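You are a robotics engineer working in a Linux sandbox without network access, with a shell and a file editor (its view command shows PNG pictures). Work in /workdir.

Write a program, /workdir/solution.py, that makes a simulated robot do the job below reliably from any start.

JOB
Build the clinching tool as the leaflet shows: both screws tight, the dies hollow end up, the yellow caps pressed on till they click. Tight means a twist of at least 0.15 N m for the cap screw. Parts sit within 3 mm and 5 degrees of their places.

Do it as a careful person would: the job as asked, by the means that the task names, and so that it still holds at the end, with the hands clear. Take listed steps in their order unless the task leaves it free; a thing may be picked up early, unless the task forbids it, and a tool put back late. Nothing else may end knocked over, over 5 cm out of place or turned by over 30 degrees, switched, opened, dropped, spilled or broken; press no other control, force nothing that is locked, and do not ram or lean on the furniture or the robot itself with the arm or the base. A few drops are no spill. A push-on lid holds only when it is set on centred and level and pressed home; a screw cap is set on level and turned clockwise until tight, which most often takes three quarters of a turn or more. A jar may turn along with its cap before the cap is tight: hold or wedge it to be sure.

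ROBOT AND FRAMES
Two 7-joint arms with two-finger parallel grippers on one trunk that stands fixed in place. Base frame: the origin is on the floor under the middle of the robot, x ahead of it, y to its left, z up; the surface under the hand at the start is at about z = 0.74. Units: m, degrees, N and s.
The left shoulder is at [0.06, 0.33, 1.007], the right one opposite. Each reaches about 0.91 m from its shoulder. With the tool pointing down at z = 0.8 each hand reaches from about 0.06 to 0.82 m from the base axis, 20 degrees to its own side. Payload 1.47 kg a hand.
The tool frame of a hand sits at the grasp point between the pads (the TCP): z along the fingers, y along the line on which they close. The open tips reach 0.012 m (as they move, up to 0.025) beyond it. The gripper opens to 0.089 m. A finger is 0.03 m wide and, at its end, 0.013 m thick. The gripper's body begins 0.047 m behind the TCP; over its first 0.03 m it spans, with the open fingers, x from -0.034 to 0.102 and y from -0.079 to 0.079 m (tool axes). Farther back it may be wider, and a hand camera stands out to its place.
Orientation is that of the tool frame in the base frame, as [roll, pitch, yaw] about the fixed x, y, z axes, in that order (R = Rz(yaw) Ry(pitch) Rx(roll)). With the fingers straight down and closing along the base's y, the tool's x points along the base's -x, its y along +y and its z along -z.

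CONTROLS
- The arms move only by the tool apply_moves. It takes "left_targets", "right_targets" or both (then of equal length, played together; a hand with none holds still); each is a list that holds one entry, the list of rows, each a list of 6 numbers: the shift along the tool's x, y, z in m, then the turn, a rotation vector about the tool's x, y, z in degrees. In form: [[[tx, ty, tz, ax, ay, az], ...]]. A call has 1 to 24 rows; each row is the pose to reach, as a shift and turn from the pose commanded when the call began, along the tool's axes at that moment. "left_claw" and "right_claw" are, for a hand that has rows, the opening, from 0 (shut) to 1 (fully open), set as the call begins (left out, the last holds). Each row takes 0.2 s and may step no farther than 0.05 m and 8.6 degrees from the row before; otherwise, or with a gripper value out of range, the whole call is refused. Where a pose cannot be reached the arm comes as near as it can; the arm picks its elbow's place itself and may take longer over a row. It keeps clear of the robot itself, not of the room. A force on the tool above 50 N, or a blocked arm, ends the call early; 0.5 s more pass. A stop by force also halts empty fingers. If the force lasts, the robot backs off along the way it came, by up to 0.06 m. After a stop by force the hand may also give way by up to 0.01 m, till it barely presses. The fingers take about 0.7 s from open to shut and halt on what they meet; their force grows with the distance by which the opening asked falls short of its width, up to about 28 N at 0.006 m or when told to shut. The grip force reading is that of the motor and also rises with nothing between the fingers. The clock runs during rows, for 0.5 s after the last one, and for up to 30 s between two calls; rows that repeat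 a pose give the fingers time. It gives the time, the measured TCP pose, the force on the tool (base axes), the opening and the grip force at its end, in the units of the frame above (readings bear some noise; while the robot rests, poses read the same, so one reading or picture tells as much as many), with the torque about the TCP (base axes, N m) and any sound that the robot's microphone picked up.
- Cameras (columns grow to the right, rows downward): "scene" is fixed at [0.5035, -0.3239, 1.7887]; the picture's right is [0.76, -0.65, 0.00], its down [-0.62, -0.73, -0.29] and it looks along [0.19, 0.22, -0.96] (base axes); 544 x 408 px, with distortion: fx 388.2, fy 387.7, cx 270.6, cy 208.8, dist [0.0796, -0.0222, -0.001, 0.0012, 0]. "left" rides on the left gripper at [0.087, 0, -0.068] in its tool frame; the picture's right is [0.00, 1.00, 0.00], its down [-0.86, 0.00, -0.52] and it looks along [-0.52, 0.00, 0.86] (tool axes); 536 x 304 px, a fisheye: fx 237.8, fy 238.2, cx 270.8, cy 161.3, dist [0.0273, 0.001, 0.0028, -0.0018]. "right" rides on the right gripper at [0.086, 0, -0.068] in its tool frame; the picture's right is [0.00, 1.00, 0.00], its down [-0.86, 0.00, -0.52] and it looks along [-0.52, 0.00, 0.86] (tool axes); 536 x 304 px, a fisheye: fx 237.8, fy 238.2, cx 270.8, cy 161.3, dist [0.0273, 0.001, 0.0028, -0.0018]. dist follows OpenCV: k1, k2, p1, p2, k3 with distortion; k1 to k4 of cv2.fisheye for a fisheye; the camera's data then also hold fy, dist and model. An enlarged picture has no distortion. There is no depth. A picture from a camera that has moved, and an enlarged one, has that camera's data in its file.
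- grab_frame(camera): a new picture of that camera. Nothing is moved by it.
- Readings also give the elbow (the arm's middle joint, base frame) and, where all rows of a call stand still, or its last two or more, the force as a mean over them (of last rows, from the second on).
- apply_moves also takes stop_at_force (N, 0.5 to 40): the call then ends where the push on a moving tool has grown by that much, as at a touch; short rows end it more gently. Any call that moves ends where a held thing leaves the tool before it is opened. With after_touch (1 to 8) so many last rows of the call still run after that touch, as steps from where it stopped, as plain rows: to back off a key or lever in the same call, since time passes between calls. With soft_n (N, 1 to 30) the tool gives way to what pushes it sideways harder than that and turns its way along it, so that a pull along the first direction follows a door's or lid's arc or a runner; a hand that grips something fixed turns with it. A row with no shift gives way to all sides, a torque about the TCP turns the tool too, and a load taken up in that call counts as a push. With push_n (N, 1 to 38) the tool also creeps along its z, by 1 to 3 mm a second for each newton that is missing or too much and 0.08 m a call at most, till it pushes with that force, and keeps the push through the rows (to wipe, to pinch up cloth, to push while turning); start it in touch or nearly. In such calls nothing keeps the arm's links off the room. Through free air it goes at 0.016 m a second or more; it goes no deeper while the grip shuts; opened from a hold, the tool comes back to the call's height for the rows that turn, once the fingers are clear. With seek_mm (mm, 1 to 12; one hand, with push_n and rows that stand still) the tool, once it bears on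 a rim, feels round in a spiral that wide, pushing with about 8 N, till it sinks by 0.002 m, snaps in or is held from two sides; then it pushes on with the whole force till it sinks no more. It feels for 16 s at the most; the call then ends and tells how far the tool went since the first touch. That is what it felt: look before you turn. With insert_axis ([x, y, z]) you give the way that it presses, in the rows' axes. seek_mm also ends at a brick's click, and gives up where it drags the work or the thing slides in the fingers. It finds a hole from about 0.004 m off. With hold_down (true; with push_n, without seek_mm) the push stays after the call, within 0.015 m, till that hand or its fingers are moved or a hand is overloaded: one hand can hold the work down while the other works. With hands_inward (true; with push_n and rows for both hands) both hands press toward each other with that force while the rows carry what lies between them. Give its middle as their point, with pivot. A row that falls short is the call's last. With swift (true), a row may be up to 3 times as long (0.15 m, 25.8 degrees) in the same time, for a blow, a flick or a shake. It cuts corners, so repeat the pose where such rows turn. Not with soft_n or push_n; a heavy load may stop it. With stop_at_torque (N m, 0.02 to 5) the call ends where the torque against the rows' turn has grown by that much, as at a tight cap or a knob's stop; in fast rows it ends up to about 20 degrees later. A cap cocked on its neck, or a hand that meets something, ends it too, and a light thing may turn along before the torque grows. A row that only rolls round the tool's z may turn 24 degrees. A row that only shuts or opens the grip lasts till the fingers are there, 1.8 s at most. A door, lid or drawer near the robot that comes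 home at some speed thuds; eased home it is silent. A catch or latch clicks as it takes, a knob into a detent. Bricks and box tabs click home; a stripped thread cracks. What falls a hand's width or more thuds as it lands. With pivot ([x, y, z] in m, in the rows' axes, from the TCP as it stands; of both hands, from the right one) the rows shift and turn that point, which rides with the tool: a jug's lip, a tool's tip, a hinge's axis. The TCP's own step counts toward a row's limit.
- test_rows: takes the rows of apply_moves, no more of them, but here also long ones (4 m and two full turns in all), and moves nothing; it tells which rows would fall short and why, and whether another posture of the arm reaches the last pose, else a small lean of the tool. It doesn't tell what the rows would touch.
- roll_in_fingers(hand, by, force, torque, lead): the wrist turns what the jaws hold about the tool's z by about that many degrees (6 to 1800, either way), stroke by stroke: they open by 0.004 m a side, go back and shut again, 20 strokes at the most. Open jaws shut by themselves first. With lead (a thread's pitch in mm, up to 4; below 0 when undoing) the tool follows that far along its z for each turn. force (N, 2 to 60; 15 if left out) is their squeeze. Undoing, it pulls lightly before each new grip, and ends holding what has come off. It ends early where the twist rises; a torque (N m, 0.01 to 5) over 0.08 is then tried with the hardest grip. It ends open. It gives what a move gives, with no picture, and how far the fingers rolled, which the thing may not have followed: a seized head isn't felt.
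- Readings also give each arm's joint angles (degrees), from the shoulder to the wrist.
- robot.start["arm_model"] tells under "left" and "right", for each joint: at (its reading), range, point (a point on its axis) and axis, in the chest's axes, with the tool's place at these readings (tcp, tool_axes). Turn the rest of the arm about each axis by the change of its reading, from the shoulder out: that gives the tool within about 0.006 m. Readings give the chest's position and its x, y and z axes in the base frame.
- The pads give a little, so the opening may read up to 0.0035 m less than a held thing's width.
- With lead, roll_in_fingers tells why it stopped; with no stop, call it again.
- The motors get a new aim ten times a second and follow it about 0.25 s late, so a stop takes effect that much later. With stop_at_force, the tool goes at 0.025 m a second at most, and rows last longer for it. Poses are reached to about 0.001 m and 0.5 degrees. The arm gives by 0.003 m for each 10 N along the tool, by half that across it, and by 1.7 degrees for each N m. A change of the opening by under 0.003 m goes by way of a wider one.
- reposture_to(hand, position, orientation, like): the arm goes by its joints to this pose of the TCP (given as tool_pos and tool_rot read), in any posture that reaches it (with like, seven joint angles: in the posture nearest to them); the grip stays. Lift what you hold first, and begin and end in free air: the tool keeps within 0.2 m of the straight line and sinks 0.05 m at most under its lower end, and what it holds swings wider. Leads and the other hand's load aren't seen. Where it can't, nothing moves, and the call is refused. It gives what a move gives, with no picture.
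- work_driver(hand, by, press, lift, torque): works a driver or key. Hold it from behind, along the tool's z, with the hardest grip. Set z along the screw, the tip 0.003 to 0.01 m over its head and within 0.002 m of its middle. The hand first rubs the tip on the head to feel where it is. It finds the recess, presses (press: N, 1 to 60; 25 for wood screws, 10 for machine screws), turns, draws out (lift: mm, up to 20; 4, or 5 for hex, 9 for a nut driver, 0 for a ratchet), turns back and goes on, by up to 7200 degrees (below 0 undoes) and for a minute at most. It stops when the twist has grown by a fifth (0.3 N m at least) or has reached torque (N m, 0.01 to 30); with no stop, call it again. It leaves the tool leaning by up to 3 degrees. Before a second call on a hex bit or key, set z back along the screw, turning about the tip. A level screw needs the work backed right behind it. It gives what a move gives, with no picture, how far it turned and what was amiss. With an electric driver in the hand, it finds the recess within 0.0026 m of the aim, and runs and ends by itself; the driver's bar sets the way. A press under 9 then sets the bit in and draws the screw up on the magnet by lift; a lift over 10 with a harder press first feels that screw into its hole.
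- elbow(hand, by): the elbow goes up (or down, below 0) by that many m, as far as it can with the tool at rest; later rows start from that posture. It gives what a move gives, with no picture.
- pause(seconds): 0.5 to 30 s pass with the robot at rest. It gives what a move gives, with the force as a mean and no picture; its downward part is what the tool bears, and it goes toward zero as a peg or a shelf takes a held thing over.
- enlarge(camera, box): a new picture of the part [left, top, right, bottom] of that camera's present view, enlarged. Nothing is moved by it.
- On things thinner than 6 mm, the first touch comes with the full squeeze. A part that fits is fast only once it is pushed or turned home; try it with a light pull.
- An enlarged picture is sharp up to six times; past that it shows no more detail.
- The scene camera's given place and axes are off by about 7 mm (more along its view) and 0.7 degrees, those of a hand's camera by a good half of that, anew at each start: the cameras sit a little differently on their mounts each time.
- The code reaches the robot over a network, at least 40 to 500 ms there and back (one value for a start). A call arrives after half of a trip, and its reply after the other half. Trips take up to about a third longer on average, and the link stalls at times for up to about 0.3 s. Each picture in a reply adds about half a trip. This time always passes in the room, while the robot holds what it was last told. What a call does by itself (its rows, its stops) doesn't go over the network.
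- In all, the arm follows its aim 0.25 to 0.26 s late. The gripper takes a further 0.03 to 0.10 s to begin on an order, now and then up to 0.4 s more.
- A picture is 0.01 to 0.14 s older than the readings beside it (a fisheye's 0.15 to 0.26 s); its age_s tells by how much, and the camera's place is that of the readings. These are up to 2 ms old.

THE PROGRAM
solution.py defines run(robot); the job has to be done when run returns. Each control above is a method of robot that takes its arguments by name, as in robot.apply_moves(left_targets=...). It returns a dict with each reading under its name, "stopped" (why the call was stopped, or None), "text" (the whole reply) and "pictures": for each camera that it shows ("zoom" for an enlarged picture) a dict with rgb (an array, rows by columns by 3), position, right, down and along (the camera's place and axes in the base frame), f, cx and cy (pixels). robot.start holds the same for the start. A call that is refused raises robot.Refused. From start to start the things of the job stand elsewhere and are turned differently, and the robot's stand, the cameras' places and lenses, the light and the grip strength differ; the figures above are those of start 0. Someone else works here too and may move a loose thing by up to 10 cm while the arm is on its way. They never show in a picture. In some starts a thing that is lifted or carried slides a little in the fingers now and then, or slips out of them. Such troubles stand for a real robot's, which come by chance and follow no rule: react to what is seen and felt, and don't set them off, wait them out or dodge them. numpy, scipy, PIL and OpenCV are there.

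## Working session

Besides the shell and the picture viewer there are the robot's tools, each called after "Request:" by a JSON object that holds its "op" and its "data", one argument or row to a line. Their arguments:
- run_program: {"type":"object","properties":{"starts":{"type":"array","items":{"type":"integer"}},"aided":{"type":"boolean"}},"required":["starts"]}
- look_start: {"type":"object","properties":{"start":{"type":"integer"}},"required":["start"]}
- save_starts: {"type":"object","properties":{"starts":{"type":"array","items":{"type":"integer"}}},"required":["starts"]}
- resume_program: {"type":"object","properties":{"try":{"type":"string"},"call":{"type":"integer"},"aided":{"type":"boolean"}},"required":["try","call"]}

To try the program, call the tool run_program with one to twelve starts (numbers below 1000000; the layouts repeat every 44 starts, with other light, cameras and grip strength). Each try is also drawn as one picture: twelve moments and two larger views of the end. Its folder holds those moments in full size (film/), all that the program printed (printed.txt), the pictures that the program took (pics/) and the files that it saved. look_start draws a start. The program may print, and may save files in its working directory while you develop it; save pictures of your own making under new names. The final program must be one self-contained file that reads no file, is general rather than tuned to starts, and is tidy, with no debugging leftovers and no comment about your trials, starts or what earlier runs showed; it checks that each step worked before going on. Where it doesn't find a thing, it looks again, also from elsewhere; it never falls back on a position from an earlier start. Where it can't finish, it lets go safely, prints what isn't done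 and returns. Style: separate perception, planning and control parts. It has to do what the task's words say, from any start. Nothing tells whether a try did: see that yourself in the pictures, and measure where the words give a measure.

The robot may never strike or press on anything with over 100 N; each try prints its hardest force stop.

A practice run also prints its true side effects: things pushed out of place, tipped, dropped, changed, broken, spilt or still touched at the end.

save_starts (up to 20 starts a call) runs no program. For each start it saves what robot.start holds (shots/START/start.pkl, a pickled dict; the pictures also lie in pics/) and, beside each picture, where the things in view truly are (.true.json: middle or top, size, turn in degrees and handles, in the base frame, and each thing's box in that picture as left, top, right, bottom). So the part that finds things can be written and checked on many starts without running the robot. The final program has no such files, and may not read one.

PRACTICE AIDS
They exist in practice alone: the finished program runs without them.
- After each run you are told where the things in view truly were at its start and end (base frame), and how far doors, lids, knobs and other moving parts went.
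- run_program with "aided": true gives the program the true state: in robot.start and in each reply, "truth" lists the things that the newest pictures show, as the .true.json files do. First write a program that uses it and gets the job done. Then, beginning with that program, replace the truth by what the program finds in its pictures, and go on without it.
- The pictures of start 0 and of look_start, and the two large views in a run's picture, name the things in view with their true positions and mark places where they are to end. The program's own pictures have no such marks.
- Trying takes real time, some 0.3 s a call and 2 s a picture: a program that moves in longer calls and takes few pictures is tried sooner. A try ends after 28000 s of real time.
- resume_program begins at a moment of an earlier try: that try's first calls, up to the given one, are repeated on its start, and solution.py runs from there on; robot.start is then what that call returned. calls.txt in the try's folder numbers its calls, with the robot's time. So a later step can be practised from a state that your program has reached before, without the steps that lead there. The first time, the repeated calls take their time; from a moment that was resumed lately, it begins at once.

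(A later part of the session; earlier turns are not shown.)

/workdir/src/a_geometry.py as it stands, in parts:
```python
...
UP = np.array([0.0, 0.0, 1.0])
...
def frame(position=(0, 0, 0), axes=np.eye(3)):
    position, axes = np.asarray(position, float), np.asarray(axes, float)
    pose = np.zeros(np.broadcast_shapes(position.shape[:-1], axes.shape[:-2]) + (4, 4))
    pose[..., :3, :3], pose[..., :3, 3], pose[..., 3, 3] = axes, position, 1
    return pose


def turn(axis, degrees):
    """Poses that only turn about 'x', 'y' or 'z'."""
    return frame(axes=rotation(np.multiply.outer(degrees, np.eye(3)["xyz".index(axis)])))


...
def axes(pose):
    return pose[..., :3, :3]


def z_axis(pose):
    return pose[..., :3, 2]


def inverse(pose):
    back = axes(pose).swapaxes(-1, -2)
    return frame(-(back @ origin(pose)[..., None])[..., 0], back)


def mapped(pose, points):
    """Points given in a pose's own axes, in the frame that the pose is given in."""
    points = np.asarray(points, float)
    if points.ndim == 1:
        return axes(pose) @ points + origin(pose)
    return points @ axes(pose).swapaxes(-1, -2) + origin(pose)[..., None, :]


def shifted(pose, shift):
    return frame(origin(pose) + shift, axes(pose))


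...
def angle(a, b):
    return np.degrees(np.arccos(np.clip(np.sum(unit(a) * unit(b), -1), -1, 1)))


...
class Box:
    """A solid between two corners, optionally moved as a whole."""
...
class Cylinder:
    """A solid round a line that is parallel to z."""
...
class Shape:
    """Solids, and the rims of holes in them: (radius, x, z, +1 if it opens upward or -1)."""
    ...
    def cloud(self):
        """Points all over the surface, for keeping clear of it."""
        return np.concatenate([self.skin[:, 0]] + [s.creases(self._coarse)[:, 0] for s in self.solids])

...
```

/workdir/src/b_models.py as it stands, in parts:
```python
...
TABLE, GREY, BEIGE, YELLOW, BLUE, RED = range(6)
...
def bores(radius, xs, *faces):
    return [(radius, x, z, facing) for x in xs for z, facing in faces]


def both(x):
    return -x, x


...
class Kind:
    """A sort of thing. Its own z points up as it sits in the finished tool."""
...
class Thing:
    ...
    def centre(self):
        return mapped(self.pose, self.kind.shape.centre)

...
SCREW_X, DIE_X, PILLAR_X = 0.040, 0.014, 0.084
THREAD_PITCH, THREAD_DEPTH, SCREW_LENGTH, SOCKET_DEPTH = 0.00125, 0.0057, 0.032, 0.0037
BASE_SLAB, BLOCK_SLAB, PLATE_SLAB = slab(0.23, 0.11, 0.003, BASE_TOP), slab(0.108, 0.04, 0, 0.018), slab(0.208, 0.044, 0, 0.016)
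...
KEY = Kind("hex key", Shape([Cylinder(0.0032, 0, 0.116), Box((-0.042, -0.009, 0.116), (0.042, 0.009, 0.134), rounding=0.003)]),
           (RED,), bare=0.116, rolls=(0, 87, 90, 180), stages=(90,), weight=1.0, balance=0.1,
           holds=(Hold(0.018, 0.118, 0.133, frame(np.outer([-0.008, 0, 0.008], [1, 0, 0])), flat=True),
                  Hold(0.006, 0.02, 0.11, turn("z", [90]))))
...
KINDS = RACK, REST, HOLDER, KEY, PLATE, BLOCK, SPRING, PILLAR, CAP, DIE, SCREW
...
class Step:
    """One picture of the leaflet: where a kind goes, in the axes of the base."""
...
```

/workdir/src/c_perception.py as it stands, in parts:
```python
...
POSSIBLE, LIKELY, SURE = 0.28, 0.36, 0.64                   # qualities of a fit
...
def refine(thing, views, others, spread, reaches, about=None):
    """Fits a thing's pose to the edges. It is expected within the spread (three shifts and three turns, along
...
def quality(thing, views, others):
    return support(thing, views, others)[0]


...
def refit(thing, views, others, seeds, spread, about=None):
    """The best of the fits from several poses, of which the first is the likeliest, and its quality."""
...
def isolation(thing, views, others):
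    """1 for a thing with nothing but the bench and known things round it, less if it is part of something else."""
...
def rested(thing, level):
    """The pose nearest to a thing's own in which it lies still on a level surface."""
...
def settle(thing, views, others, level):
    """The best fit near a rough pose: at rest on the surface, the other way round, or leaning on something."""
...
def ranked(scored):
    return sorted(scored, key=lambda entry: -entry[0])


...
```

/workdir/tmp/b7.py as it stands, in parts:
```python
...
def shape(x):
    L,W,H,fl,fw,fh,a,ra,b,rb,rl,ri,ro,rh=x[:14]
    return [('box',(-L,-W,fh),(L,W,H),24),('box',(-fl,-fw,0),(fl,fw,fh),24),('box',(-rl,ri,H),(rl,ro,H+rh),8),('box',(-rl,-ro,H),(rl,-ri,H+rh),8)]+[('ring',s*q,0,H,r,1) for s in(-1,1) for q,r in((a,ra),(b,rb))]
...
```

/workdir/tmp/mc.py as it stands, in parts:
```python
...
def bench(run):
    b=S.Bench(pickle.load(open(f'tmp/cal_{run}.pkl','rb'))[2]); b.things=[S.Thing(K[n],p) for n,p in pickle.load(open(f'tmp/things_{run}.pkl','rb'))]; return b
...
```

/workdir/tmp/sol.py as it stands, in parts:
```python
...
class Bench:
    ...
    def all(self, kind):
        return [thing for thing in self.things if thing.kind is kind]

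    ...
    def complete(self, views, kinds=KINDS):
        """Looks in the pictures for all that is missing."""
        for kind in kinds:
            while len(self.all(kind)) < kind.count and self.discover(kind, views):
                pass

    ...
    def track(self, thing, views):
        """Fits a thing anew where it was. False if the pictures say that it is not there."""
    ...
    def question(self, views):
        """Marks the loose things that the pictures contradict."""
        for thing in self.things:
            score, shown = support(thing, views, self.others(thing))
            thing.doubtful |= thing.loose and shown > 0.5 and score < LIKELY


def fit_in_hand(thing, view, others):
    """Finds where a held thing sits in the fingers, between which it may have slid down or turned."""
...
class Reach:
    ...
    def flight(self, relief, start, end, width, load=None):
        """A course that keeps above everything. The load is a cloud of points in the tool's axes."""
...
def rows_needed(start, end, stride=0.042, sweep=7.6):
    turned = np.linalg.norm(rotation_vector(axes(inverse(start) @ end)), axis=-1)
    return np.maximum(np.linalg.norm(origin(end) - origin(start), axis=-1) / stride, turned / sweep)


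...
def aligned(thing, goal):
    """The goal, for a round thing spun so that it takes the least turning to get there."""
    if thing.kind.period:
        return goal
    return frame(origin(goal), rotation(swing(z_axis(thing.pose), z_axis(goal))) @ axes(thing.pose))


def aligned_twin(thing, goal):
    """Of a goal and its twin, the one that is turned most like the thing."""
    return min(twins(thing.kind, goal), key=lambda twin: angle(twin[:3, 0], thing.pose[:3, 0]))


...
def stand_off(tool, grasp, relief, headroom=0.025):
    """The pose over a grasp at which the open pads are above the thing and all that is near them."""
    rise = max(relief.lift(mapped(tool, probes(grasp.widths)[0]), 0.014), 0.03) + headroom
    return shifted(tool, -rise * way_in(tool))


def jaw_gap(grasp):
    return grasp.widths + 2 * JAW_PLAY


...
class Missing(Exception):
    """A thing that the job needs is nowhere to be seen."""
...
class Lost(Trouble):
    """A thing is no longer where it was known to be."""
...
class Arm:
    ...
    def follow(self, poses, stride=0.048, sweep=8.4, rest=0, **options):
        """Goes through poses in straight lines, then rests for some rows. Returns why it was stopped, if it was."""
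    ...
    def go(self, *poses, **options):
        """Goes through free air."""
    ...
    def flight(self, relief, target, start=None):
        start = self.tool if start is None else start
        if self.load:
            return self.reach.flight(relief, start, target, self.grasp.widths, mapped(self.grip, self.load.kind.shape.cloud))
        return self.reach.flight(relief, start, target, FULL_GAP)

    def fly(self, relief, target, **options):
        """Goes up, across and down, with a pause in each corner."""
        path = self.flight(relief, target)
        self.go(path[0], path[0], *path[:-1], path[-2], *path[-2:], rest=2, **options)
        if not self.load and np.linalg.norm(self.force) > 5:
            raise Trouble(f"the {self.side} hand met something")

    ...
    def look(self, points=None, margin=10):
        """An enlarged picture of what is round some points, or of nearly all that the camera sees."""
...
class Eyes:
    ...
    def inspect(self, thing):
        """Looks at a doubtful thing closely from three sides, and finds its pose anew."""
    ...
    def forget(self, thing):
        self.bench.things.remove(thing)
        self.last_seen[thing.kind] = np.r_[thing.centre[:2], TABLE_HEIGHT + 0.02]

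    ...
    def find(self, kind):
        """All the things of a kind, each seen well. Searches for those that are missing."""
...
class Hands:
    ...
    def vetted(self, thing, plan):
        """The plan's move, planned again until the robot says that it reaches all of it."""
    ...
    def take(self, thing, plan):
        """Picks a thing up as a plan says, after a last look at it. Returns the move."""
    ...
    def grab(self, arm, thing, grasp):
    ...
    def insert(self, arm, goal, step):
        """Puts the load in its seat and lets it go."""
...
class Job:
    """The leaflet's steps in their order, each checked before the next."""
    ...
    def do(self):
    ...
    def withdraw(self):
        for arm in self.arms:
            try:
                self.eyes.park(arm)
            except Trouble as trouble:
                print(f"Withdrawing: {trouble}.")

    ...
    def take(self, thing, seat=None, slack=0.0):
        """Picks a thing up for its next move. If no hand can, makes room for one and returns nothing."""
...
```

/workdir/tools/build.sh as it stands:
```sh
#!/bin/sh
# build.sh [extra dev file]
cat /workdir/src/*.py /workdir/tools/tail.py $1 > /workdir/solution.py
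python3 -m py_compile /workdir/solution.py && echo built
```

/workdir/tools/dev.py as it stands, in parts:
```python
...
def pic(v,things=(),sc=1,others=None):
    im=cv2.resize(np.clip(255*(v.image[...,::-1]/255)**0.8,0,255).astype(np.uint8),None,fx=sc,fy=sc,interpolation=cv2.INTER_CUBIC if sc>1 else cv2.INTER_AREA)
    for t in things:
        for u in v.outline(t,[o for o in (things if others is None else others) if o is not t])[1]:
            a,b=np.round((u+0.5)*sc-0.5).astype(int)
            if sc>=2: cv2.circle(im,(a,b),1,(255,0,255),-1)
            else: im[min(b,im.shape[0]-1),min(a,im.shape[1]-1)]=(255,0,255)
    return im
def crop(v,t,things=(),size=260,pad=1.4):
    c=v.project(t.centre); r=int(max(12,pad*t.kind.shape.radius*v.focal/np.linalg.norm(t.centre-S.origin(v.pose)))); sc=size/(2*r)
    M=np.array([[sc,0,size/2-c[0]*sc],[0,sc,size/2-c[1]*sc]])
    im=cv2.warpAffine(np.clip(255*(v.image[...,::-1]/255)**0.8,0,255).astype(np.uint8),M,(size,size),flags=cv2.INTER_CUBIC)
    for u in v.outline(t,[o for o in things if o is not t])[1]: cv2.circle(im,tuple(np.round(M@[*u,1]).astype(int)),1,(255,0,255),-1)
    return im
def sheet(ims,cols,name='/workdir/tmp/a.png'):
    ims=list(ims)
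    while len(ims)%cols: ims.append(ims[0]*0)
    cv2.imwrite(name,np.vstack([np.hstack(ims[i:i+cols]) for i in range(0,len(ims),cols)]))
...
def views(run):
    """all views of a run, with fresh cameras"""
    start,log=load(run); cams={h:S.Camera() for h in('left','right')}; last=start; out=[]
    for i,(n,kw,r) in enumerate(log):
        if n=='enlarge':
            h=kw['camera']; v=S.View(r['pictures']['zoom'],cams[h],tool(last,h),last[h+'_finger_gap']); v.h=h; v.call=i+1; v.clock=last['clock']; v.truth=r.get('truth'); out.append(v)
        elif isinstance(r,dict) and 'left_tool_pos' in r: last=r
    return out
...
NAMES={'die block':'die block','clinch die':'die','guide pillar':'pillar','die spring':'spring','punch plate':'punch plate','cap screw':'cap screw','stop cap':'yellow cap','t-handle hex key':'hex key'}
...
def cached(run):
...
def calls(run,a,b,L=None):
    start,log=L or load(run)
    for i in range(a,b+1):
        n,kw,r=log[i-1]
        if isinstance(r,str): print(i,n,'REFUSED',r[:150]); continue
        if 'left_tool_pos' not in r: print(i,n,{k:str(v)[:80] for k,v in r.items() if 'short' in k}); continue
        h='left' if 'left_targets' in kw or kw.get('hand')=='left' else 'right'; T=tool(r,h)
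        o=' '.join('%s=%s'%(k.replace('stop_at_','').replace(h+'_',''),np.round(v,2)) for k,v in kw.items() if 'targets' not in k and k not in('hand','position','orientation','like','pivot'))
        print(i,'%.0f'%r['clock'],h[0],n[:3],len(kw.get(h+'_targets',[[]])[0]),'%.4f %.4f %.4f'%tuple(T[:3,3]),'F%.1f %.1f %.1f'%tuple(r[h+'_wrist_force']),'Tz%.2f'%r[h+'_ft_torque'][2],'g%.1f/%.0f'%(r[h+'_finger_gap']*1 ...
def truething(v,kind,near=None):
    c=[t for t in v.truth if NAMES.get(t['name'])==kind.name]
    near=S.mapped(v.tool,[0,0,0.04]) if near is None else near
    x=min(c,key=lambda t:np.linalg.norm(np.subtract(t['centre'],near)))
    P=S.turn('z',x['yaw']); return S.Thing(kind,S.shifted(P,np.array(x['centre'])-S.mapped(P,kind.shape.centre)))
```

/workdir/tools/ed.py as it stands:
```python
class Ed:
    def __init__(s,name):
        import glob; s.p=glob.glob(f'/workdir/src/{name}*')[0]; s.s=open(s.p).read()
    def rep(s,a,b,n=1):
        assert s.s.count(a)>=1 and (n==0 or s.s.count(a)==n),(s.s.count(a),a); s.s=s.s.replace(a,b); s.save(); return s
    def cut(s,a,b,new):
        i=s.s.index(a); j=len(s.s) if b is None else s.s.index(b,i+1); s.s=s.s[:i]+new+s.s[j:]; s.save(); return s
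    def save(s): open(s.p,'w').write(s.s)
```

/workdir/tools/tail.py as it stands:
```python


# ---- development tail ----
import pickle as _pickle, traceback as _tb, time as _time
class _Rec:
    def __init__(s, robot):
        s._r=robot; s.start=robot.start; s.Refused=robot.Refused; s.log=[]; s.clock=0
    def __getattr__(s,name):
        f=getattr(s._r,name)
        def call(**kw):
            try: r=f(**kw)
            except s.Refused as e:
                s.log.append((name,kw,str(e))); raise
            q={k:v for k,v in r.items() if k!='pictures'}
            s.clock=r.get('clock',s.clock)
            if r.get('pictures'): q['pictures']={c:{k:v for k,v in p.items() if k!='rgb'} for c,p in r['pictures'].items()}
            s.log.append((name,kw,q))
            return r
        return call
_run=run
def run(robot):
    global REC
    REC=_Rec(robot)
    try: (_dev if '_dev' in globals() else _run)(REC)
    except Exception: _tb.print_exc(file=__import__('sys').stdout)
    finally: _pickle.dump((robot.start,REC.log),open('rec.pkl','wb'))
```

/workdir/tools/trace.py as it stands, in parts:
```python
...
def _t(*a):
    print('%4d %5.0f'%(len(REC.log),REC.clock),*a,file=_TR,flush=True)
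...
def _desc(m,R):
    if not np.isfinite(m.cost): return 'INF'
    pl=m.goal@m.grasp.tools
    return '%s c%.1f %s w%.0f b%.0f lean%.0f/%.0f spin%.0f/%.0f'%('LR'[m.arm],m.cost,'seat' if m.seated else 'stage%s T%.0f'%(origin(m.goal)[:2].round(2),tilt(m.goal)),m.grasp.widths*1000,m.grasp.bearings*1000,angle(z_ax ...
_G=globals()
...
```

View /workdir/tmp/a.png

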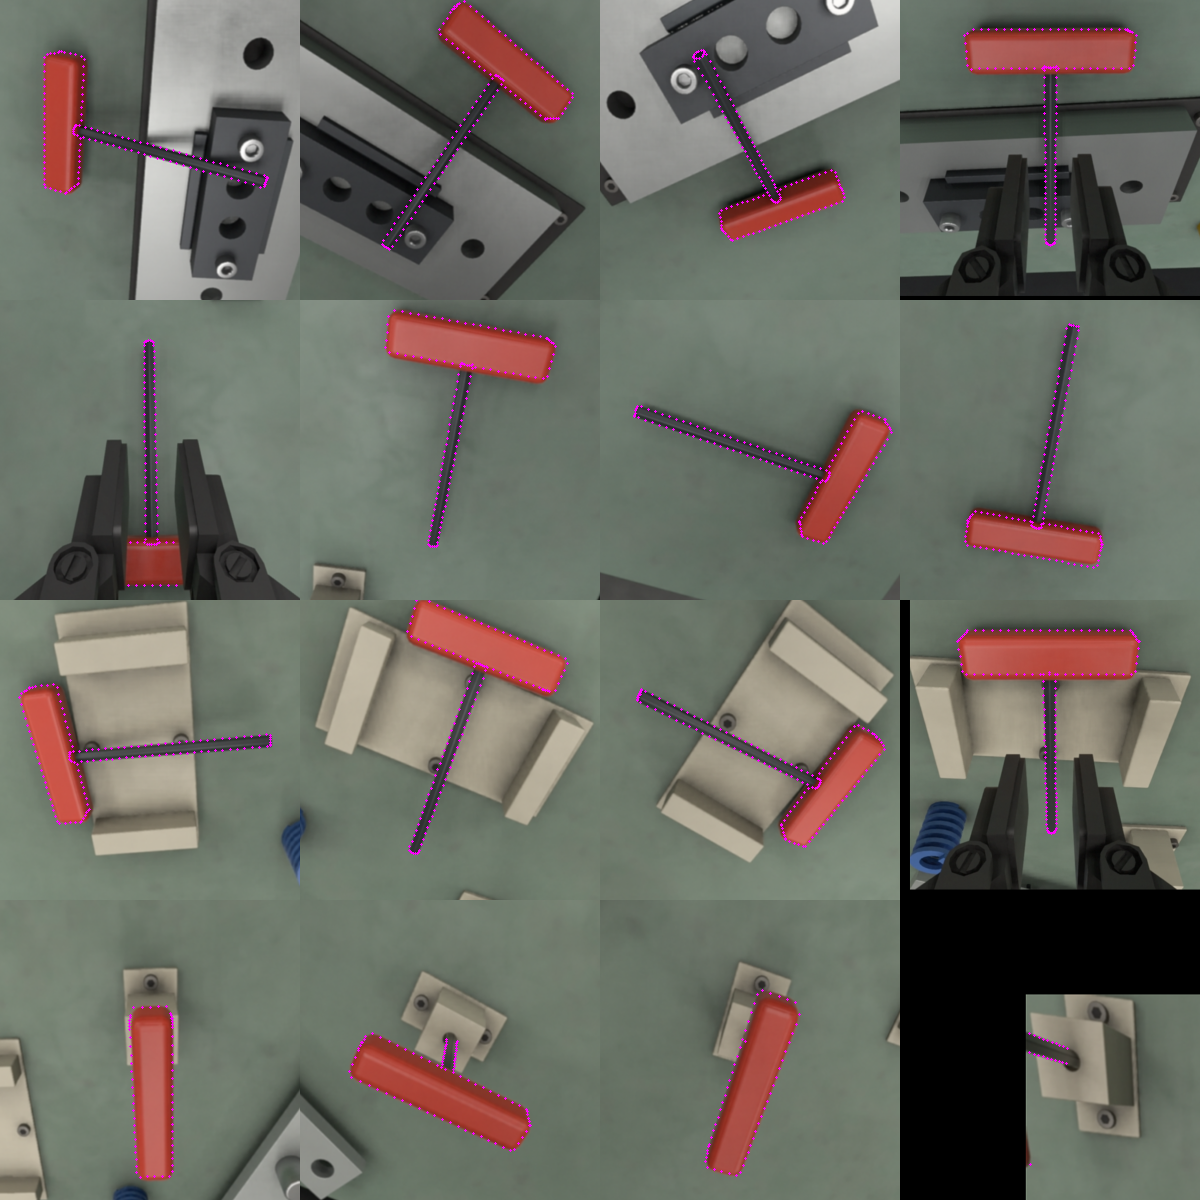

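```bash
cd /workdir; python3 - <<'E'
import sys; sys.path.insert(0,'tools')
from ed import Ed
b=Ed('b_')
b.rep('''KEY = Kind("hex key", Shape([Cylinder(0.0032, 0, 0.116), Box((-0.042, -0.009, 0.116), (0.042, 0.009, 0.134), rounding=0.003)]),
           (RED,), bare=0.116,''','''KEY = Kind("hex key", Shape([Cylinder(0.0031, 0, 0.1155),
                             Box((-0.0415, -0.009, 0.1155), (0.0415, 0.009, 0.1335), rounding=0.004)]),
           (RED,), bare=0.1155,''')
b.rep("Step(KEY, (0,), 0.003, 0.0465, 4","Step(KEY, (0,), 0.004, 0.0455, 4")
b.rep("THREAD_PITCH, THREAD_DEPTH, SCREW_LENGTH, SOCKET_DEPTH = 0.00125, 0.0057, 0.032, 0.0037","THREAD_PITCH, THREAD_DEPTH, SCREW_LENGTH = 0.00125, 0.0057, 0.032")
b.rep('''    count: int = 1
    bare: float = -1.0          # below this height it is bare steel, whatever its colour
''','''    count: int = 1
    bare: float = -np.inf       # below this height it is bare steel, whatever its colour
''')
d=Ed('d_')
d.cut('''        if rows_needed(thing.pose, rested(thing, level), 0.0035, 0.5) < 1:''','''        if score > POSSIBLE:
            thing.pose = faced''','''        if rows_needed(thing.pose, rested(thing, level), 0.0035, 0.5) > 1:      # it leans on or stands in something
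            score, seen = refit(thing, views, others, [thing.pose], [0.001, 0.001, 0.0005, 1, 1, 2])
        else:
            score, seen = refit(thing, views, others, [rested(thing, level)], [0.003, 0.003, 1e-5, 0.001, 0.001, 5])
            if score < SURE:
                afresh = settle(thing, views, others, level)
                if quality(afresh, views, others) > score + 0.05:
                    score, seen = quality(afresh, views, others), afresh
''')
g=Ed('g_')
g.cut('''    def find(self, kind):''',None,'''    def find(self, kind):
        """All the things of a kind. First looks at whatever is in doubt, and searches for whatever is missing."""
        kinds = [other for other in KINDS if other.holds or other is kind]
        searches = {other: self.searches(other) for other in kinds}
        for _ in range(60):
            doubtful = [thing for thing in self.bench.things if thing.doubtful and thing.loose]
            missing = [other for other in kinds if len(self.bench.all(other)) < other.count]
            if doubtful:
                self.inspect(doubtful[0])
            elif not missing:
                return self.bench.all(kind)
            elif (views := next(searches[missing[0]], None)) is None:
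                raise Missing(f"a {missing[0].name} could not be found")
            else:
                self.bench.question(views)
                self.bench.complete(views, kinds)
        raise Missing("the parts could not be made out")


''')
h=Ed('h_')
h.rep('''        self.eyes, self.arms, self.bench = eyes, eyes.arms, eyes.bench
''','''        self.eyes, self.arms, self.bench = eyes, eyes.arms, eyes.bench
        self.missed = []            # poses of the tool at which a pick has failed
''')
h.cut('''    def take(self, thing, plan):''','''    def grab(''','''    def take(self, thing, plan):
        """Picks a thing up as a plan says. Returns the move. A pick that has failed twice is not planned again."""
        for _ in range(3):
            move = self.vetted(thing, plan)
            arm = self.arms[move.arm]
            try:
                if self.come_over(arm, thing, move):
                    self.grab(arm, thing, move.grasp)
                    return move
            except Lost:
                if any(rows_needed(pick, move.pick, 0.01, 10) < 1 for pick in self.missed):
                    arm.reach.refused.append(move.pick)
                self.missed.append(move.pick)
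                raise
        raise Lost(thing, "does not keep its place")

    def come_over(self, arm, thing, move):
        """Brings the open hand over a thing for a last look. True if it still lies as the move expects."""
        planned, relief = Thing(thing.kind, move.pick @ inverse(move.grasp.tools)), self.relief()
        arm.fly(relief, stand_off(move.pick, move.grasp, relief), gap=jaw_gap(move.grasp))
        thing.pose = planned.pose
        if not self.bench.track(thing, [arm.look(thing.hull, 25)]):
            raise Lost(thing, "is not where it was")
        thing.pose = aligned(planned, thing.pose)
        return rows_needed(planned.pose, thing.pose, 0.005, 8) < 1

''')
j=Ed('j_')
j.rep('''        for kind in KINDS:
            if kind.holds:
                self.eyes.find(kind)
        holder, key''','''        holder, key''')
j.rep('''        """The loose things that lie over the base, but for the kind that is to be fitted next."""''','''        """The loose things that lie over the seats, but for the kind that is to be fitted next."""''')
j.rep("np.all(abs(cloud[:, :2]) < BASE_SLAB.half[:2] - 0.003, 1)","np.all(abs(cloud[:, :2]) < PLATE_SLAB.half[:2] + 0.008, 1)")
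E
tail -c 300 src/g_*.py | cat -A | tail -5; grep -n SOCKET src/*.py; tail -32 runs/022_start4/trace.txt | cut -c1-170
```

```text
                self.bench.question(views)$
                self.bench.complete(views, kinds)$
        raise Missing("the parts could not be made out")$
$
$
 214   419 plan_move cap screw INF 
 214   419 plan_move cap screw INF 
 214   419 find_obstacle cap screw itself 
 214   419 plan_drag cap screw L c0.4 stage[0.75 0.29] T80 w0 b1000 lean10/10 spin-4/1 d(30.4 -63.1 0.0)mm (0.0 0.0 0.0)deg 
 232   468 find_on_seat cap screw none 
 232   468 discover cap screw [0.7263 0.3397 0.7452] T81 q0.60 [7.5s]
 232   468 plan_move cap screw L c16.9 stage[ 0.49 -0.14] T83 w13 b5 lean1/3 spin-35/50 
 237   484 track cap screw True q0.57 d(0.3 -0.2 0.0)mm (-0.1 -0.1 -0.1)deg 
 245   501 fit_in_hand q0.74 d(-2.3 -0.0 -0.5)mm (0.0 5.3 -0.0)deg 
 247   503 fit_in_hand q0.76 d(0.2 0.0 -0.4)mm (-0.0 1.5 -0.1)deg 
 254   512 track cap screw True q0.49 d(2.2 -0.4 -0.0)mm (0.0 -0.0 -0.6)deg 
 254   512 plan_move cap screw L c11.4 seat w13 b3 lean53/30 spin76/-55 
 258   519 track cap screw True q0.59 d(0.4 0.3 -0.0)mm (0.0 -0.0 -0.2)deg 
 265   533 fit_in_hand q0.65 d(-0.6 -0.0 0.5)mm (-0.0 -1.6 0.0)deg 
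 270   541 lower short -3.1 calls 3 F[-0.02  0.24  0.23]  
 274   545 find_on_seat cap screw q0.83 d(-0.3 -0.0 -0.5)mm (-0.0 -0.1 0.0)deg 
 274   545 plan_move cap screw L c2.3 seat w13 b7 lean0/0 spin-116/-10 
 278   552 track cap screw True q0.85 d(-0.3 0.0 -0.0)mm (0.0 0.0 0.0)deg 
 285   563 DROP cap screw [0.604 0.455 0.871] at 1/12
 285   563 TROUBLE the cap screw was let go on purpose
 285   563 recover done 
 298   582 find_on_seat cap screw none 
 298   582 discover cap screw [0.6044 0.4215 0.7457] T83 q0.48 [10.0s]
 311   613 find_on_seat cap screw none 
 311   613 discover cap screw [0.6043 0.4212 0.7457] T83 q0.57 [8.7s]
 311   613 plan_move cap screw L c12.9 seat w13 b3 lean43/40 spin31/91 [4.7s]
 316   632 track cap screw True q0.45 d(-0.2 0.1 -0.1)mm (0.0 0.0 0.0)deg 
 323   646 fit_in_hand q0.65 d(-5.6 -0.2 4.7)mm (0.1 -3.0 0.0)deg 
 325   648 fit_in_hand q0.66 d(-0.3 0.0 0.2)mm (0.1 -0.7 -0.1)deg 
 329   654 lower short 15.5 calls 3 F[-0.1  0.3  1. ]  
 332   658 fit_in_hand q0.73 d(-0.1 -0.0 0.0)mm (0.0 -0.2 -0.0)deg 
 336   664 lower short 15.4 calls 3 F[-0.1  0.   0.4]  
```

```bash
cd /workdir; tail -5 src/g_*.py | cat -A | tail -3; git -C /workdir status 2>/dev/null | head -1; OMP_NUM_THREADS=1 python3 - <<'E'
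exec(open('/workdir/tools/dev.py').read())
run='022_start4'; calls(run,316,336)
V=views(run); ims=[]
for c in [316,323,325,332,265,258]:
    v=min(V,key=lambda v:abs(v.call-c)); im=pic(v,(),1); h,w=im.shape[:2]; s=400/max(h,w)
    im=cv2.resize(im,None,fx=s,fy=s,interpolation=cv2.INTER_AREA); o=np.zeros((400,400,3),np.uint8); o[:im.shape[0],:im.shape[1]]=im; ims.append(o)
    print(run,v.call,[ (t['centre'],t['yaw'],t['tilt']) for t in v.truth if 'screw' in t['name'] or 'block' in t['name']])
sheet(ims,3)
E
```

```text
        raise Missing("the parts could not be made out")$
$
$
316 enlarge {}
317 634 l app 2 0.5847 0.4122 0.8082 F0.2 -0.4 0.0 Tz-0.01 g25.3/0   
318 636 l app 10 0.5853 0.4130 0.7700 F0.2 -0.7 0.3 Tz-0.01 g25.3/0 force=5  
319 638 l app 3 0.5853 0.4130 0.7700 F0.5 -0.1 0.0 Tz0.02 g12.6/27 claw=0.0  
320 639 l app 5 0.5845 0.4124 0.7827 F-0.6 0.4 -0.4 Tz0.01 g12.6/28 force=14  
321 644 l app 21 0.5730 0.1612 0.8840 F0.5 0.3 0.4 Tz-0.03 g12.6/28   
322 646 l app 5 0.5710 0.1604 0.8375 F0.0 -0.8 -0.2 Tz-0.02 g12.6/28   
323 enlarge {}
324 648 l app 3 0.5711 0.1666 0.8394 F0.4 0.0 0.3 Tz0.01 g12.6/28   
325 enlarge {}
326 650 l app 4 0.5705 0.1663 0.8279 F-0.4 -0.6 0.2 Tz-0.01 g12.6/28   
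327 652 l app 10 0.5712 0.1650 0.8240 F0.0 -0.2 0.3 Tz-0.01 g12.6/28 force=4 the force on the tool changed by as much 
328 653 l app 3 0.5707 0.1660 0.8239 F-0.7 0.0 -0.1 Tz-0.02 g12.6/28   
329 654 l app 9 0.5711 0.1659 0.8239 F-0.1 0.3 1.0 Tz0.01 g12.6/28 force=5 the force on the tool changed by as much 
330 655 l app 5 0.5711 0.1659 0.8358 F-0.5 0.0 0.6 Tz0.01 g12.6/28 force=14  
331 658 l app 11 0.5697 0.1669 0.8393 F-0.8 0.1 -0.3 Tz-0.04 g12.6/28   
332 enlarge {}
333 660 l app 4 0.5707 0.1664 0.8280 F0.2 -0.7 -0.8 Tz0.00 g12.6/28   
334 662 l app 10 0.5715 0.1660 0.8239 F-0.3 0.0 0.7 Tz-0.01 g12.6/29 force=4 the force on the tool changed by as much 
335 663 l app 3 0.5715 0.1658 0.8239 F0.5 0.2 -0.1 Tz-0.01 g12.6/28   
336 664 l app 9 0.5717 0.1657 0.8239 F-0.1 0.0 0.4 Tz0.01 g12.6/28 force=5 the force on the tool changed by as much 
022_start4 316 [([0.57, 0.099, 0.774], 90.0, 0), ([0.57, 0.06, 0.78], 130.0, 0), ([0.604, 0.421, 0.745], 142.0, 82)]
022_start4 323 [([0.57, 0.099, 0.774], 90.0, 0), ([0.57, 0.06, 0.78], 130.0, 0), ([0.571, 0.138, 0.814], -105.0, 1)]
022_start4 325 [([0.57, 0.099, 0.774], 90.0, 0), ([0.57, 0.06, 0.78], 130.0, 0), ([0.571, 0.145, 0.815], -105.0, 2)]
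022_start4 332 [([0.57, 0.099, 0.774], 90.0, 0), ([0.57, 0.06, 0.78], 130.0, 0), ([0.57, 0.146, 0.815], -106.0, 2)]
022_start4 265 [([0.57, 0.099, 0.774], 90.0, 0), ([0.57, 0.06, 0.813], 136.0, 1), ([0.604, 0.454, 0.756], 103.0, 0)]
022_start4 258 [([0.57, 0.099, 0.774], 90.0, 0), ([0.472, -0.139, 0.745], -98.0, 82), ([0.604, 0.454, 0.756], 103.0, 0)]
```

View /workdir/tmp/a.png

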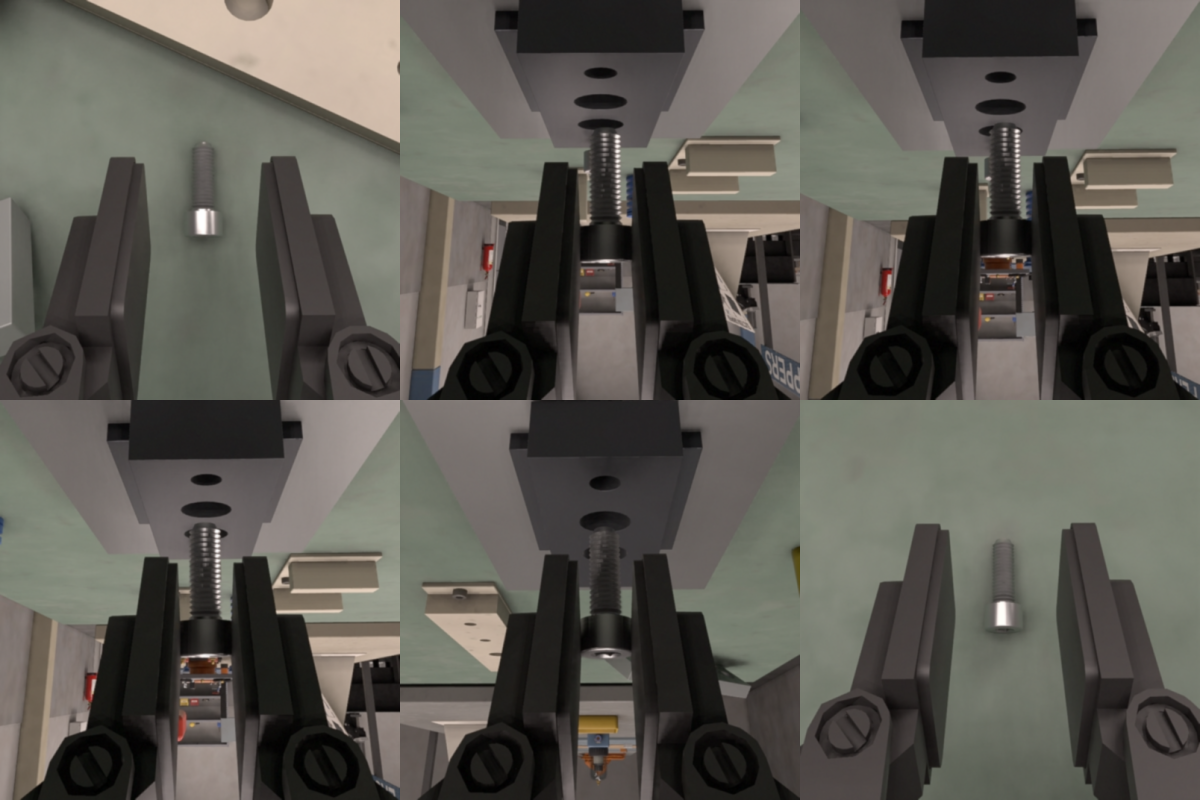

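```bash
cd /workdir; cat > tmp/h1.py <<'E'
exec(open('/workdir/tools/dev.py').read())
# in-hand views of upright things: fit from the true pose and from slid poses
import collections
res=collections.defaultdict(list)
for run in sys.argv[1:]:
    V,b,base=cached(run)
    hand={int(l.split()[0]) for l in open(f'runs/{run}/trace.txt') if 'fit_in_hand' in l}
    for v in V:
        if v.call not in hand: continue
        c=[t for t in v.truth if t['name'] in NAMES]; x=min(c,key=lambda t:np.linalg.norm(np.subtract(t['centre'],S.mapped(v.tool,[0,0,0.03]))))
        if x['tilt']>2: continue
        kind=[k for k in S.KINDS if k.name==NAMES[x['name']]][0]; T=truething(v,kind)
        lean=S.angle(S.z_axis(v.tool),-S.UP); out=[]
        for slid in 0,0.006:
            t=S.Thing(kind,S.shifted(T.pose,slid*S.UP)); q=S.fit_in_hand(t,v,b.things); e=(t.centre-T.centre)*1000
            out.append('q%.2f %.1f %.1f'%(q,np.hypot(*e[:2]),e[2])); res[kind.name,slid].append(np.hypot(*e[:2]))
        if max(res[kind.name,0][-1],res[kind.name,0.006][-1])>1.6: print(run,v.call,kind.name,'lean%.0f'%lean,out,flush=True)
for k,e in res.items(): print(k,len(e),'%.1f %.1f'%(np.mean(e),np.max(e)))
E
OMP_NUM_THREADS=1 python3 tmp/h1.py 022_start4 022_start8 022_start5 021_start12 021_start2 020_start6
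```

```text
022_start4 265 cap screw lean30 ['q0.67 0.3 0.1', 'q0.79 9.8 5.5']
022_start4 332 cap screw lean37 ['q0.68 6.3 -0.6', 'q0.65 0.2 0.0']
022_start8 392 pillar lean0 ['q0.67 0.7 -0.1', 'q0.67 3.1 5.6']
022_start8 633 spring lean50 ['q0.49 2.7 0.1', 'q0.40 2.9 5.4']
022_start5 286 cap screw lean40 ['q0.73 3.6 -0.4', 'q0.74 10.0 6.5']
021_start2 281 hex key lean10 ['q0.70 2.6 -0.8', 'q0.68 0.8 -1.0']
021_start2 304 hex key lean9 ['q0.70 1.6 -0.9', 'q0.62 1.8 -2.9']
021_start2 329 hex key lean9 ['q0.73 1.9 1.2', 'q0.72 2.1 1.2']
021_start2 331 hex key lean11 ['q0.72 1.2 0.6', 'q0.68 1.7 1.4']
021_start2 341 hex key lean11 ['q0.74 7.4 1.8', 'q0.70 0.5 0.8']
021_start2 371 die lean0 ['q0.82 2.7 -2.3', 'q0.62 0.4 1.0']
020_start6 275 hex key lean1 ['q0.61 2.3 -2.0', 'q0.60 0.6 -3.1']
020_start6 285 hex key lean1 ['q0.67 2.3 -2.2', 'q0.64 2.3 -2.0']
('die block', 0) 7 0.4 0.6
('die block', 0.006) 7 0.4 0.6
('cap screw', 0) 14 1.1 6.3
('cap screw', 0.006) 14 1.8 10.0
('hex key', 0) 31 1.2 7.4
('hex key', 0.006) 31 0.9 2.3
('die', 0) 9 0.8 2.7
('die', 0.006) 9 0.5 1.0
('pillar', 0) 8 0.6 0.8
('pillar', 0.006) 8 0.9 3.1
('spring', 0) 8 1.0 2.7
('spring', 0.006) 8 0.9 2.9
('punch plate', 0) 4 0.4 0.5
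('punch plate', 0.006) 4 0.4 0.6
('yellow cap', 0) 8 0.5 1.0
('yellow cap', 0.006) 8 0.4 0.9
```

```bash
cd /workdir; cat > tmp/h2.py <<'E'
exec(open('/workdir/tools/dev.py').read())
import dataclasses
sets=[]
for run in '022_start4 022_start8 022_start5 022_start3 021_start12 021_start2 020_start6'.split():
    V,b,base=cached(run)
    hand={int(l.split()[0]) for l in open(f'runs/{run}/trace.txt') if 'fit_in_hand' in l}
    for v in V:
        if v.call not in hand: continue
        c=[t for t in v.truth if t['name'] in NAMES]; x=min(c,key=lambda t:np.linalg.norm(np.subtract(t['centre'],S.mapped(v.tool,[0,0,0.03]))))
        if x['tilt']>2 or x['name']!='cap screw': continue
        T=truething(v,S.SCREW); S.refine(T,[v],[],[.0003]*3+[1]*3,(10,6,3,2)); sets.append((v,T,S.angle(S.z_axis(v.tool),-S.UP)))
print(len(sets),[round(s[2]) for s in sets])
def mk(r=0.0038,R=0.0065,a=0.0,m=0.024,t=0.032,so=0.0036): return dataclasses.replace(S.SCREW,shape=S.Shape([S.Cylinder(r,a,m),S.Cylinder(R,m,t)],S.bores(so,[0],(t,1))))
def trial(**p):
    k=mk(**p); qs=[]
    for v,t,l in sets:
        u=S.Thing(k,t.pose); S.refine(u,[v],[],[.0002]*3+[1]*3,(3,2)); qs.append(S.quality(u,[v],[]))
    return np.round(qs,2),round(np.mean(qs),3)
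print(trial())
for n,vals in dict(r=[.0034,.0036,.004],R=[.0062,.0068],a=[-.001,-.0005,.0005,.001],m=[.0235,.0245,.025],t=[.0315,.0325],so=[.0032,.004]).items():
    for x in vals: print(n,x,*trial(**{n:x}))
sheet([crop(v,t,[],400,1.2) for v,t,l in sorted(sets,key=lambda s:-s[2])[:6]],3)
E
OMP_NUM_THREADS=1 python3 tmp/h2.py
```

```text
16 [30, 40, 37, 37, 0, 0, 40, 0, 0, 0, 0, 10, 10, 10, 0, 0]
(array([0.64, 0.57, 0.65, 0.66, 0.74, 0.7 , 0.68, 0.73, 0.83, 0.83, 0.69, 0.73, 0.72, 0.46, 0.71, 0.79]), np.float64(0.696))
r 0.0034 [0.61 0.63 0.6  0.67 0.81 0.69 0.71 0.67 0.81 0.73 0.72 0.76 0.79 0.47 0.73 0.68] 0.691
r 0.0036 [0.61 0.59 0.61 0.65 0.78 0.74 0.72 0.75 0.82 0.79 0.71 0.7  0.77 0.43 0.74 0.7 ] 0.695
r 0.004 [0.62 0.65 0.62 0.65 0.76 0.72 0.67 0.74 0.83 0.85 0.68 0.72 0.7  0.45 0.72 0.73] 0.694
R 0.0062 [0.65 0.59 0.63 0.67 0.65 0.64 0.69 0.7  0.78 0.83 0.62 0.64 0.69 0.56 0.69 0.78] 0.676
R 0.0068 [0.6  0.57 0.63 0.57 0.61 0.65 0.66 0.69 0.84 0.76 0.6  0.64 0.67 0.42 0.7  0.68] 0.643
a -0.001 [0.63 0.56 0.64 0.61 0.75 0.73 0.64 0.68 0.77 0.76 0.69 0.67 0.69 0.44 0.71 0.67] 0.665
a -0.0005 [0.56 0.62 0.62 0.65 0.76 0.71 0.63 0.72 0.79 0.78 0.68 0.73 0.7  0.43 0.74 0.71] 0.678
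a 0.0005 [0.62 0.63 0.65 0.64 0.85 0.72 0.69 0.75 0.85 0.82 0.74 0.71 0.72 0.46 0.8  0.76] 0.713
a 0.001 [0.58 0.63 0.66 0.63 0.83 0.74 0.72 0.83 0.81 0.83 0.81 0.75 0.75 0.44 0.79 0.75] 0.722
m 0.0235 [0.6  0.53 0.58 0.65 0.78 0.75 0.67 0.73 0.84 0.79 0.7  0.76 0.76 0.43 0.77 0.74] 0.694
m 0.0245 [0.53 0.45 0.63 0.56 0.74 0.74 0.59 0.67 0.76 0.75 0.63 0.7  0.69 0.42 0.74 0.74] 0.647
m 0.025 [0.48 0.46 0.54 0.55 0.67 0.68 0.59 0.7  0.74 0.73 0.64 0.69 0.64 0.42 0.68 0.7 ] 0.619
t 0.0315 [0.62 0.53 0.54 0.6  0.7  0.7  0.61 0.71 0.75 0.8  0.65 0.69 0.7  0.54 0.71 0.77] 0.665
t 0.0325 [0.53 0.57 0.62 0.53 0.72 0.75 0.63 0.75 0.81 0.82 0.66 0.74 0.72 0.45 0.7  0.74] 0.67
so 0.0032 [0.58 0.57 0.64 0.66 0.73 0.69 0.68 0.7  0.82 0.81 0.66 0.71 0.71 0.44 0.7  0.79] 0.68
so 0.004 [0.61 0.58 0.66 0.7  0.76 0.7  0.69 0.72 0.8  0.8  0.68 0.74 0.67 0.45 0.67 0.75] 0.686
```

View /workdir/tmp/a.png

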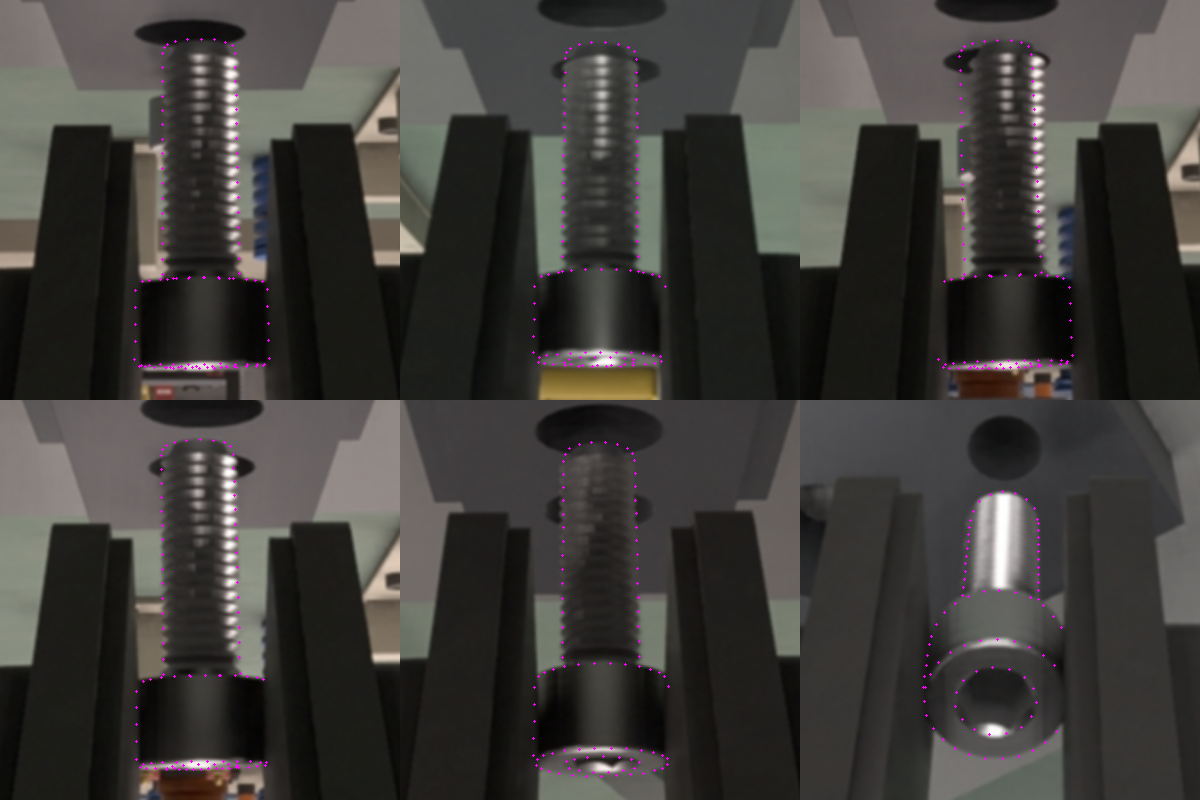

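```bash
cd /workdir; python3 - <<'E'
import sys; sys.path.insert(0,'tools')
from ed import Ed
c=Ed('c_')
c.cut('def refit(','def isolation(','''def refit(thing, views, others, seeds, spread, about=None):
    """The best of the fits from several poses, and its quality. Each seed is a pose and a handicap, which
    says how unlikely it is; the likeliest comes first."""
    results = []
    for pose, handicap in seeds:
        seen = Thing(thing.kind, pose)
        refine(seen, views, others, spread, (10, 6, 3, 2), about)
        results.append((quality(seen, views, others) + 0.04 - handicap, seen))
        if results[0][0] > SURE + 0.1:
            break
    return ranked(results)[0]


''')
d=Ed('d_')
d.rep("[thing.pose], [0.001","[(thing.pose, 0)], [0.001")
d.rep("[rested(thing, level)], [0.003","[(rested(thing, level), 0)], [0.003")
d.rep("seeds = [shifted(seat, rise * UP) for rise in (0, -0.003, 0.003, 0.006, 0.01, 0.015)]","seeds = [(seat, 0)] + [(shifted(seat, rise * UP), 0.04) for rise in (-0.003, 0.003, 0.006, 0.01, 0.015)]")
d.cut('''    slips = [frame((0, 0, slid))''','''    score, seen = refit(thing, [view]''','''    slips = [(frame((0, 0, slid)), 0.04) for slid in (0.003, -0.003, 0.006, 0.01, 0.015)]
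    slips += [(frame((aside, 0, 0)), 0.08 + 20 * abs(aside)) for aside in (0.003, -0.003, 0.006, -0.006, 0.01, -0.01)]
    slips += [(turn("y", pitch), 0.06) for pitch in (5, -5, 12, -12, 25, -25)]
    seeds = [(thing.pose, 0)] + [(pads @ slip @ inverse(pads) @ thing.pose, handicap) for slip, handicap in slips]
    if thing.kind.period:
        seeds += [(pose, 0.06) for pose in thing.pose @ turn("z", [5, -5, 12, -12, 21, -21, 30, -30])]
''')
a=Ed('a_')
a.rep('''    BEVEL = 0.00015

    def __init__(self, radius, bottom, top, x=0.0):
        self.radius, self.bottom, self.top, self.rounding = radius, bottom, top, 0.0
''','''    rounding = 0.0

    def __init__(self, radius, bottom, top, x=0.0, bevel=0.00015):
        self.radius, self.bottom, self.top, self.bevel = radius, bottom, top, bevel
''')
a.rep("self.BEVEL","self.bevel")
b=Ed('b_')
b.rep('''SCREW = Kind("cap screw", Shape([Cylinder(0.0038, 0, 0.024), Cylinder(0.0065, 0.024, 0.032)], bores(0.0036, [0], (0.032, 1))),''','''SCREW = Kind("cap screw", Shape([Cylinder(0.0038, 0, 0.024, bevel=0.0005), Cylinder(0.0065, 0.024, 0.032)],
                                bores(0.0036, [0], (0.032, 1))),''')
E
OMP_NUM_THREADS=1 python3 tmp/h1.py 022_start4 022_start8 022_start5 021_start12 021_start2 020_start6
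```

```text
022_start4 265 cap screw lean30 ['q0.65 0.4 0.1', 'q0.60 9.8 5.5']
021_start2 304 hex key lean9 ['q0.68 1.6 -0.9', 'q0.62 1.8 -2.9']
021_start2 329 hex key lean9 ['q0.73 1.9 1.2', 'q0.72 2.1 1.2']
021_start2 331 hex key lean11 ['q0.72 1.2 0.6', 'q0.68 1.7 1.4']
021_start2 371 die lean0 ['q0.72 2.7 -2.3', 'q0.62 0.4 1.0']
020_start6 285 hex key lean1 ['q0.67 2.3 -2.2', 'q0.64 2.3 -2.0']
('die block', 0) 7 0.4 0.6
('die block', 0.006) 7 0.4 0.6
('cap screw', 0) 14 0.5 1.5
('cap screw', 0.006) 14 1.1 9.8
('hex key', 0) 31 0.9 2.3
('hex key', 0.006) 31 0.9 2.3
('die', 0) 9 0.8 2.7
('die', 0.006) 9 0.5 1.0
('pillar', 0) 8 0.6 0.8
('pillar', 0.006) 8 0.6 0.9
('spring', 0) 8 0.6 1.4
('spring', 0.006) 8 0.6 1.4
('punch plate', 0) 4 0.4 0.5
('punch plate', 0.006) 4 0.4 0.6
('yellow cap', 0) 8 0.5 1.0
('yellow cap', 0.006) 8 0.4 0.9
```

```bash
cd /workdir; cat > tools/keydrop.py <<'E'


# ---- development: drops the key on purpose and gets it back ----
def _dev(robot):
    job=Job(robot); rng=np.random.default_rng(int(_time.time()*1000)%2**31)
    def drop():
        key=job.eyes.find(KEY)[0]; heads=[mapped(job.eyes.base.pose,[x,0,0.051]) for x in both(SCREW_X)]
        move=job.hands.take(key,partial(plan_key,job.reaches,job.bench,key,heads)); arm=job.arms[move.arm]
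        job.key_seat=aligned_twin(key,job.key_seat)
        path=arm.flight(job.hands.relief(key),frame(heads[0]+0.03*UP,axes(key.pose))@inverse(arm.grip))
        k=int(np.clip(rng.uniform(0.15,1)*len(path),1,len(path)-2))
        arm.go(path[0],*path[:k]); arm.load=None
        arm.follow(path[k:k+1],gap=arm.gap+0.02,rest=3); _t('DROP',key.centre.round(3),'at %d/%d'%(k,len(path)))
        job.eyes.forget(key)
    job.tasks=job.tasks[:2]+[('drop',drop),('put the key back',job.return_key)]*4
    try: job.do(); print('all done')
    except (Trouble,Missing) as t: print('stopped',t)
    job.withdraw()
_rec=Job.recover; _n=[0]
def _recovering(s,tr):
    _n[0]+=1
    if _n[0]>9: raise Missing('dev: too many tries')
    return _rec(s,tr)
Job.recover=_recovering
E
tools/build.sh "tools/trace.py tools/keydrop.py"
```

```text
built
```

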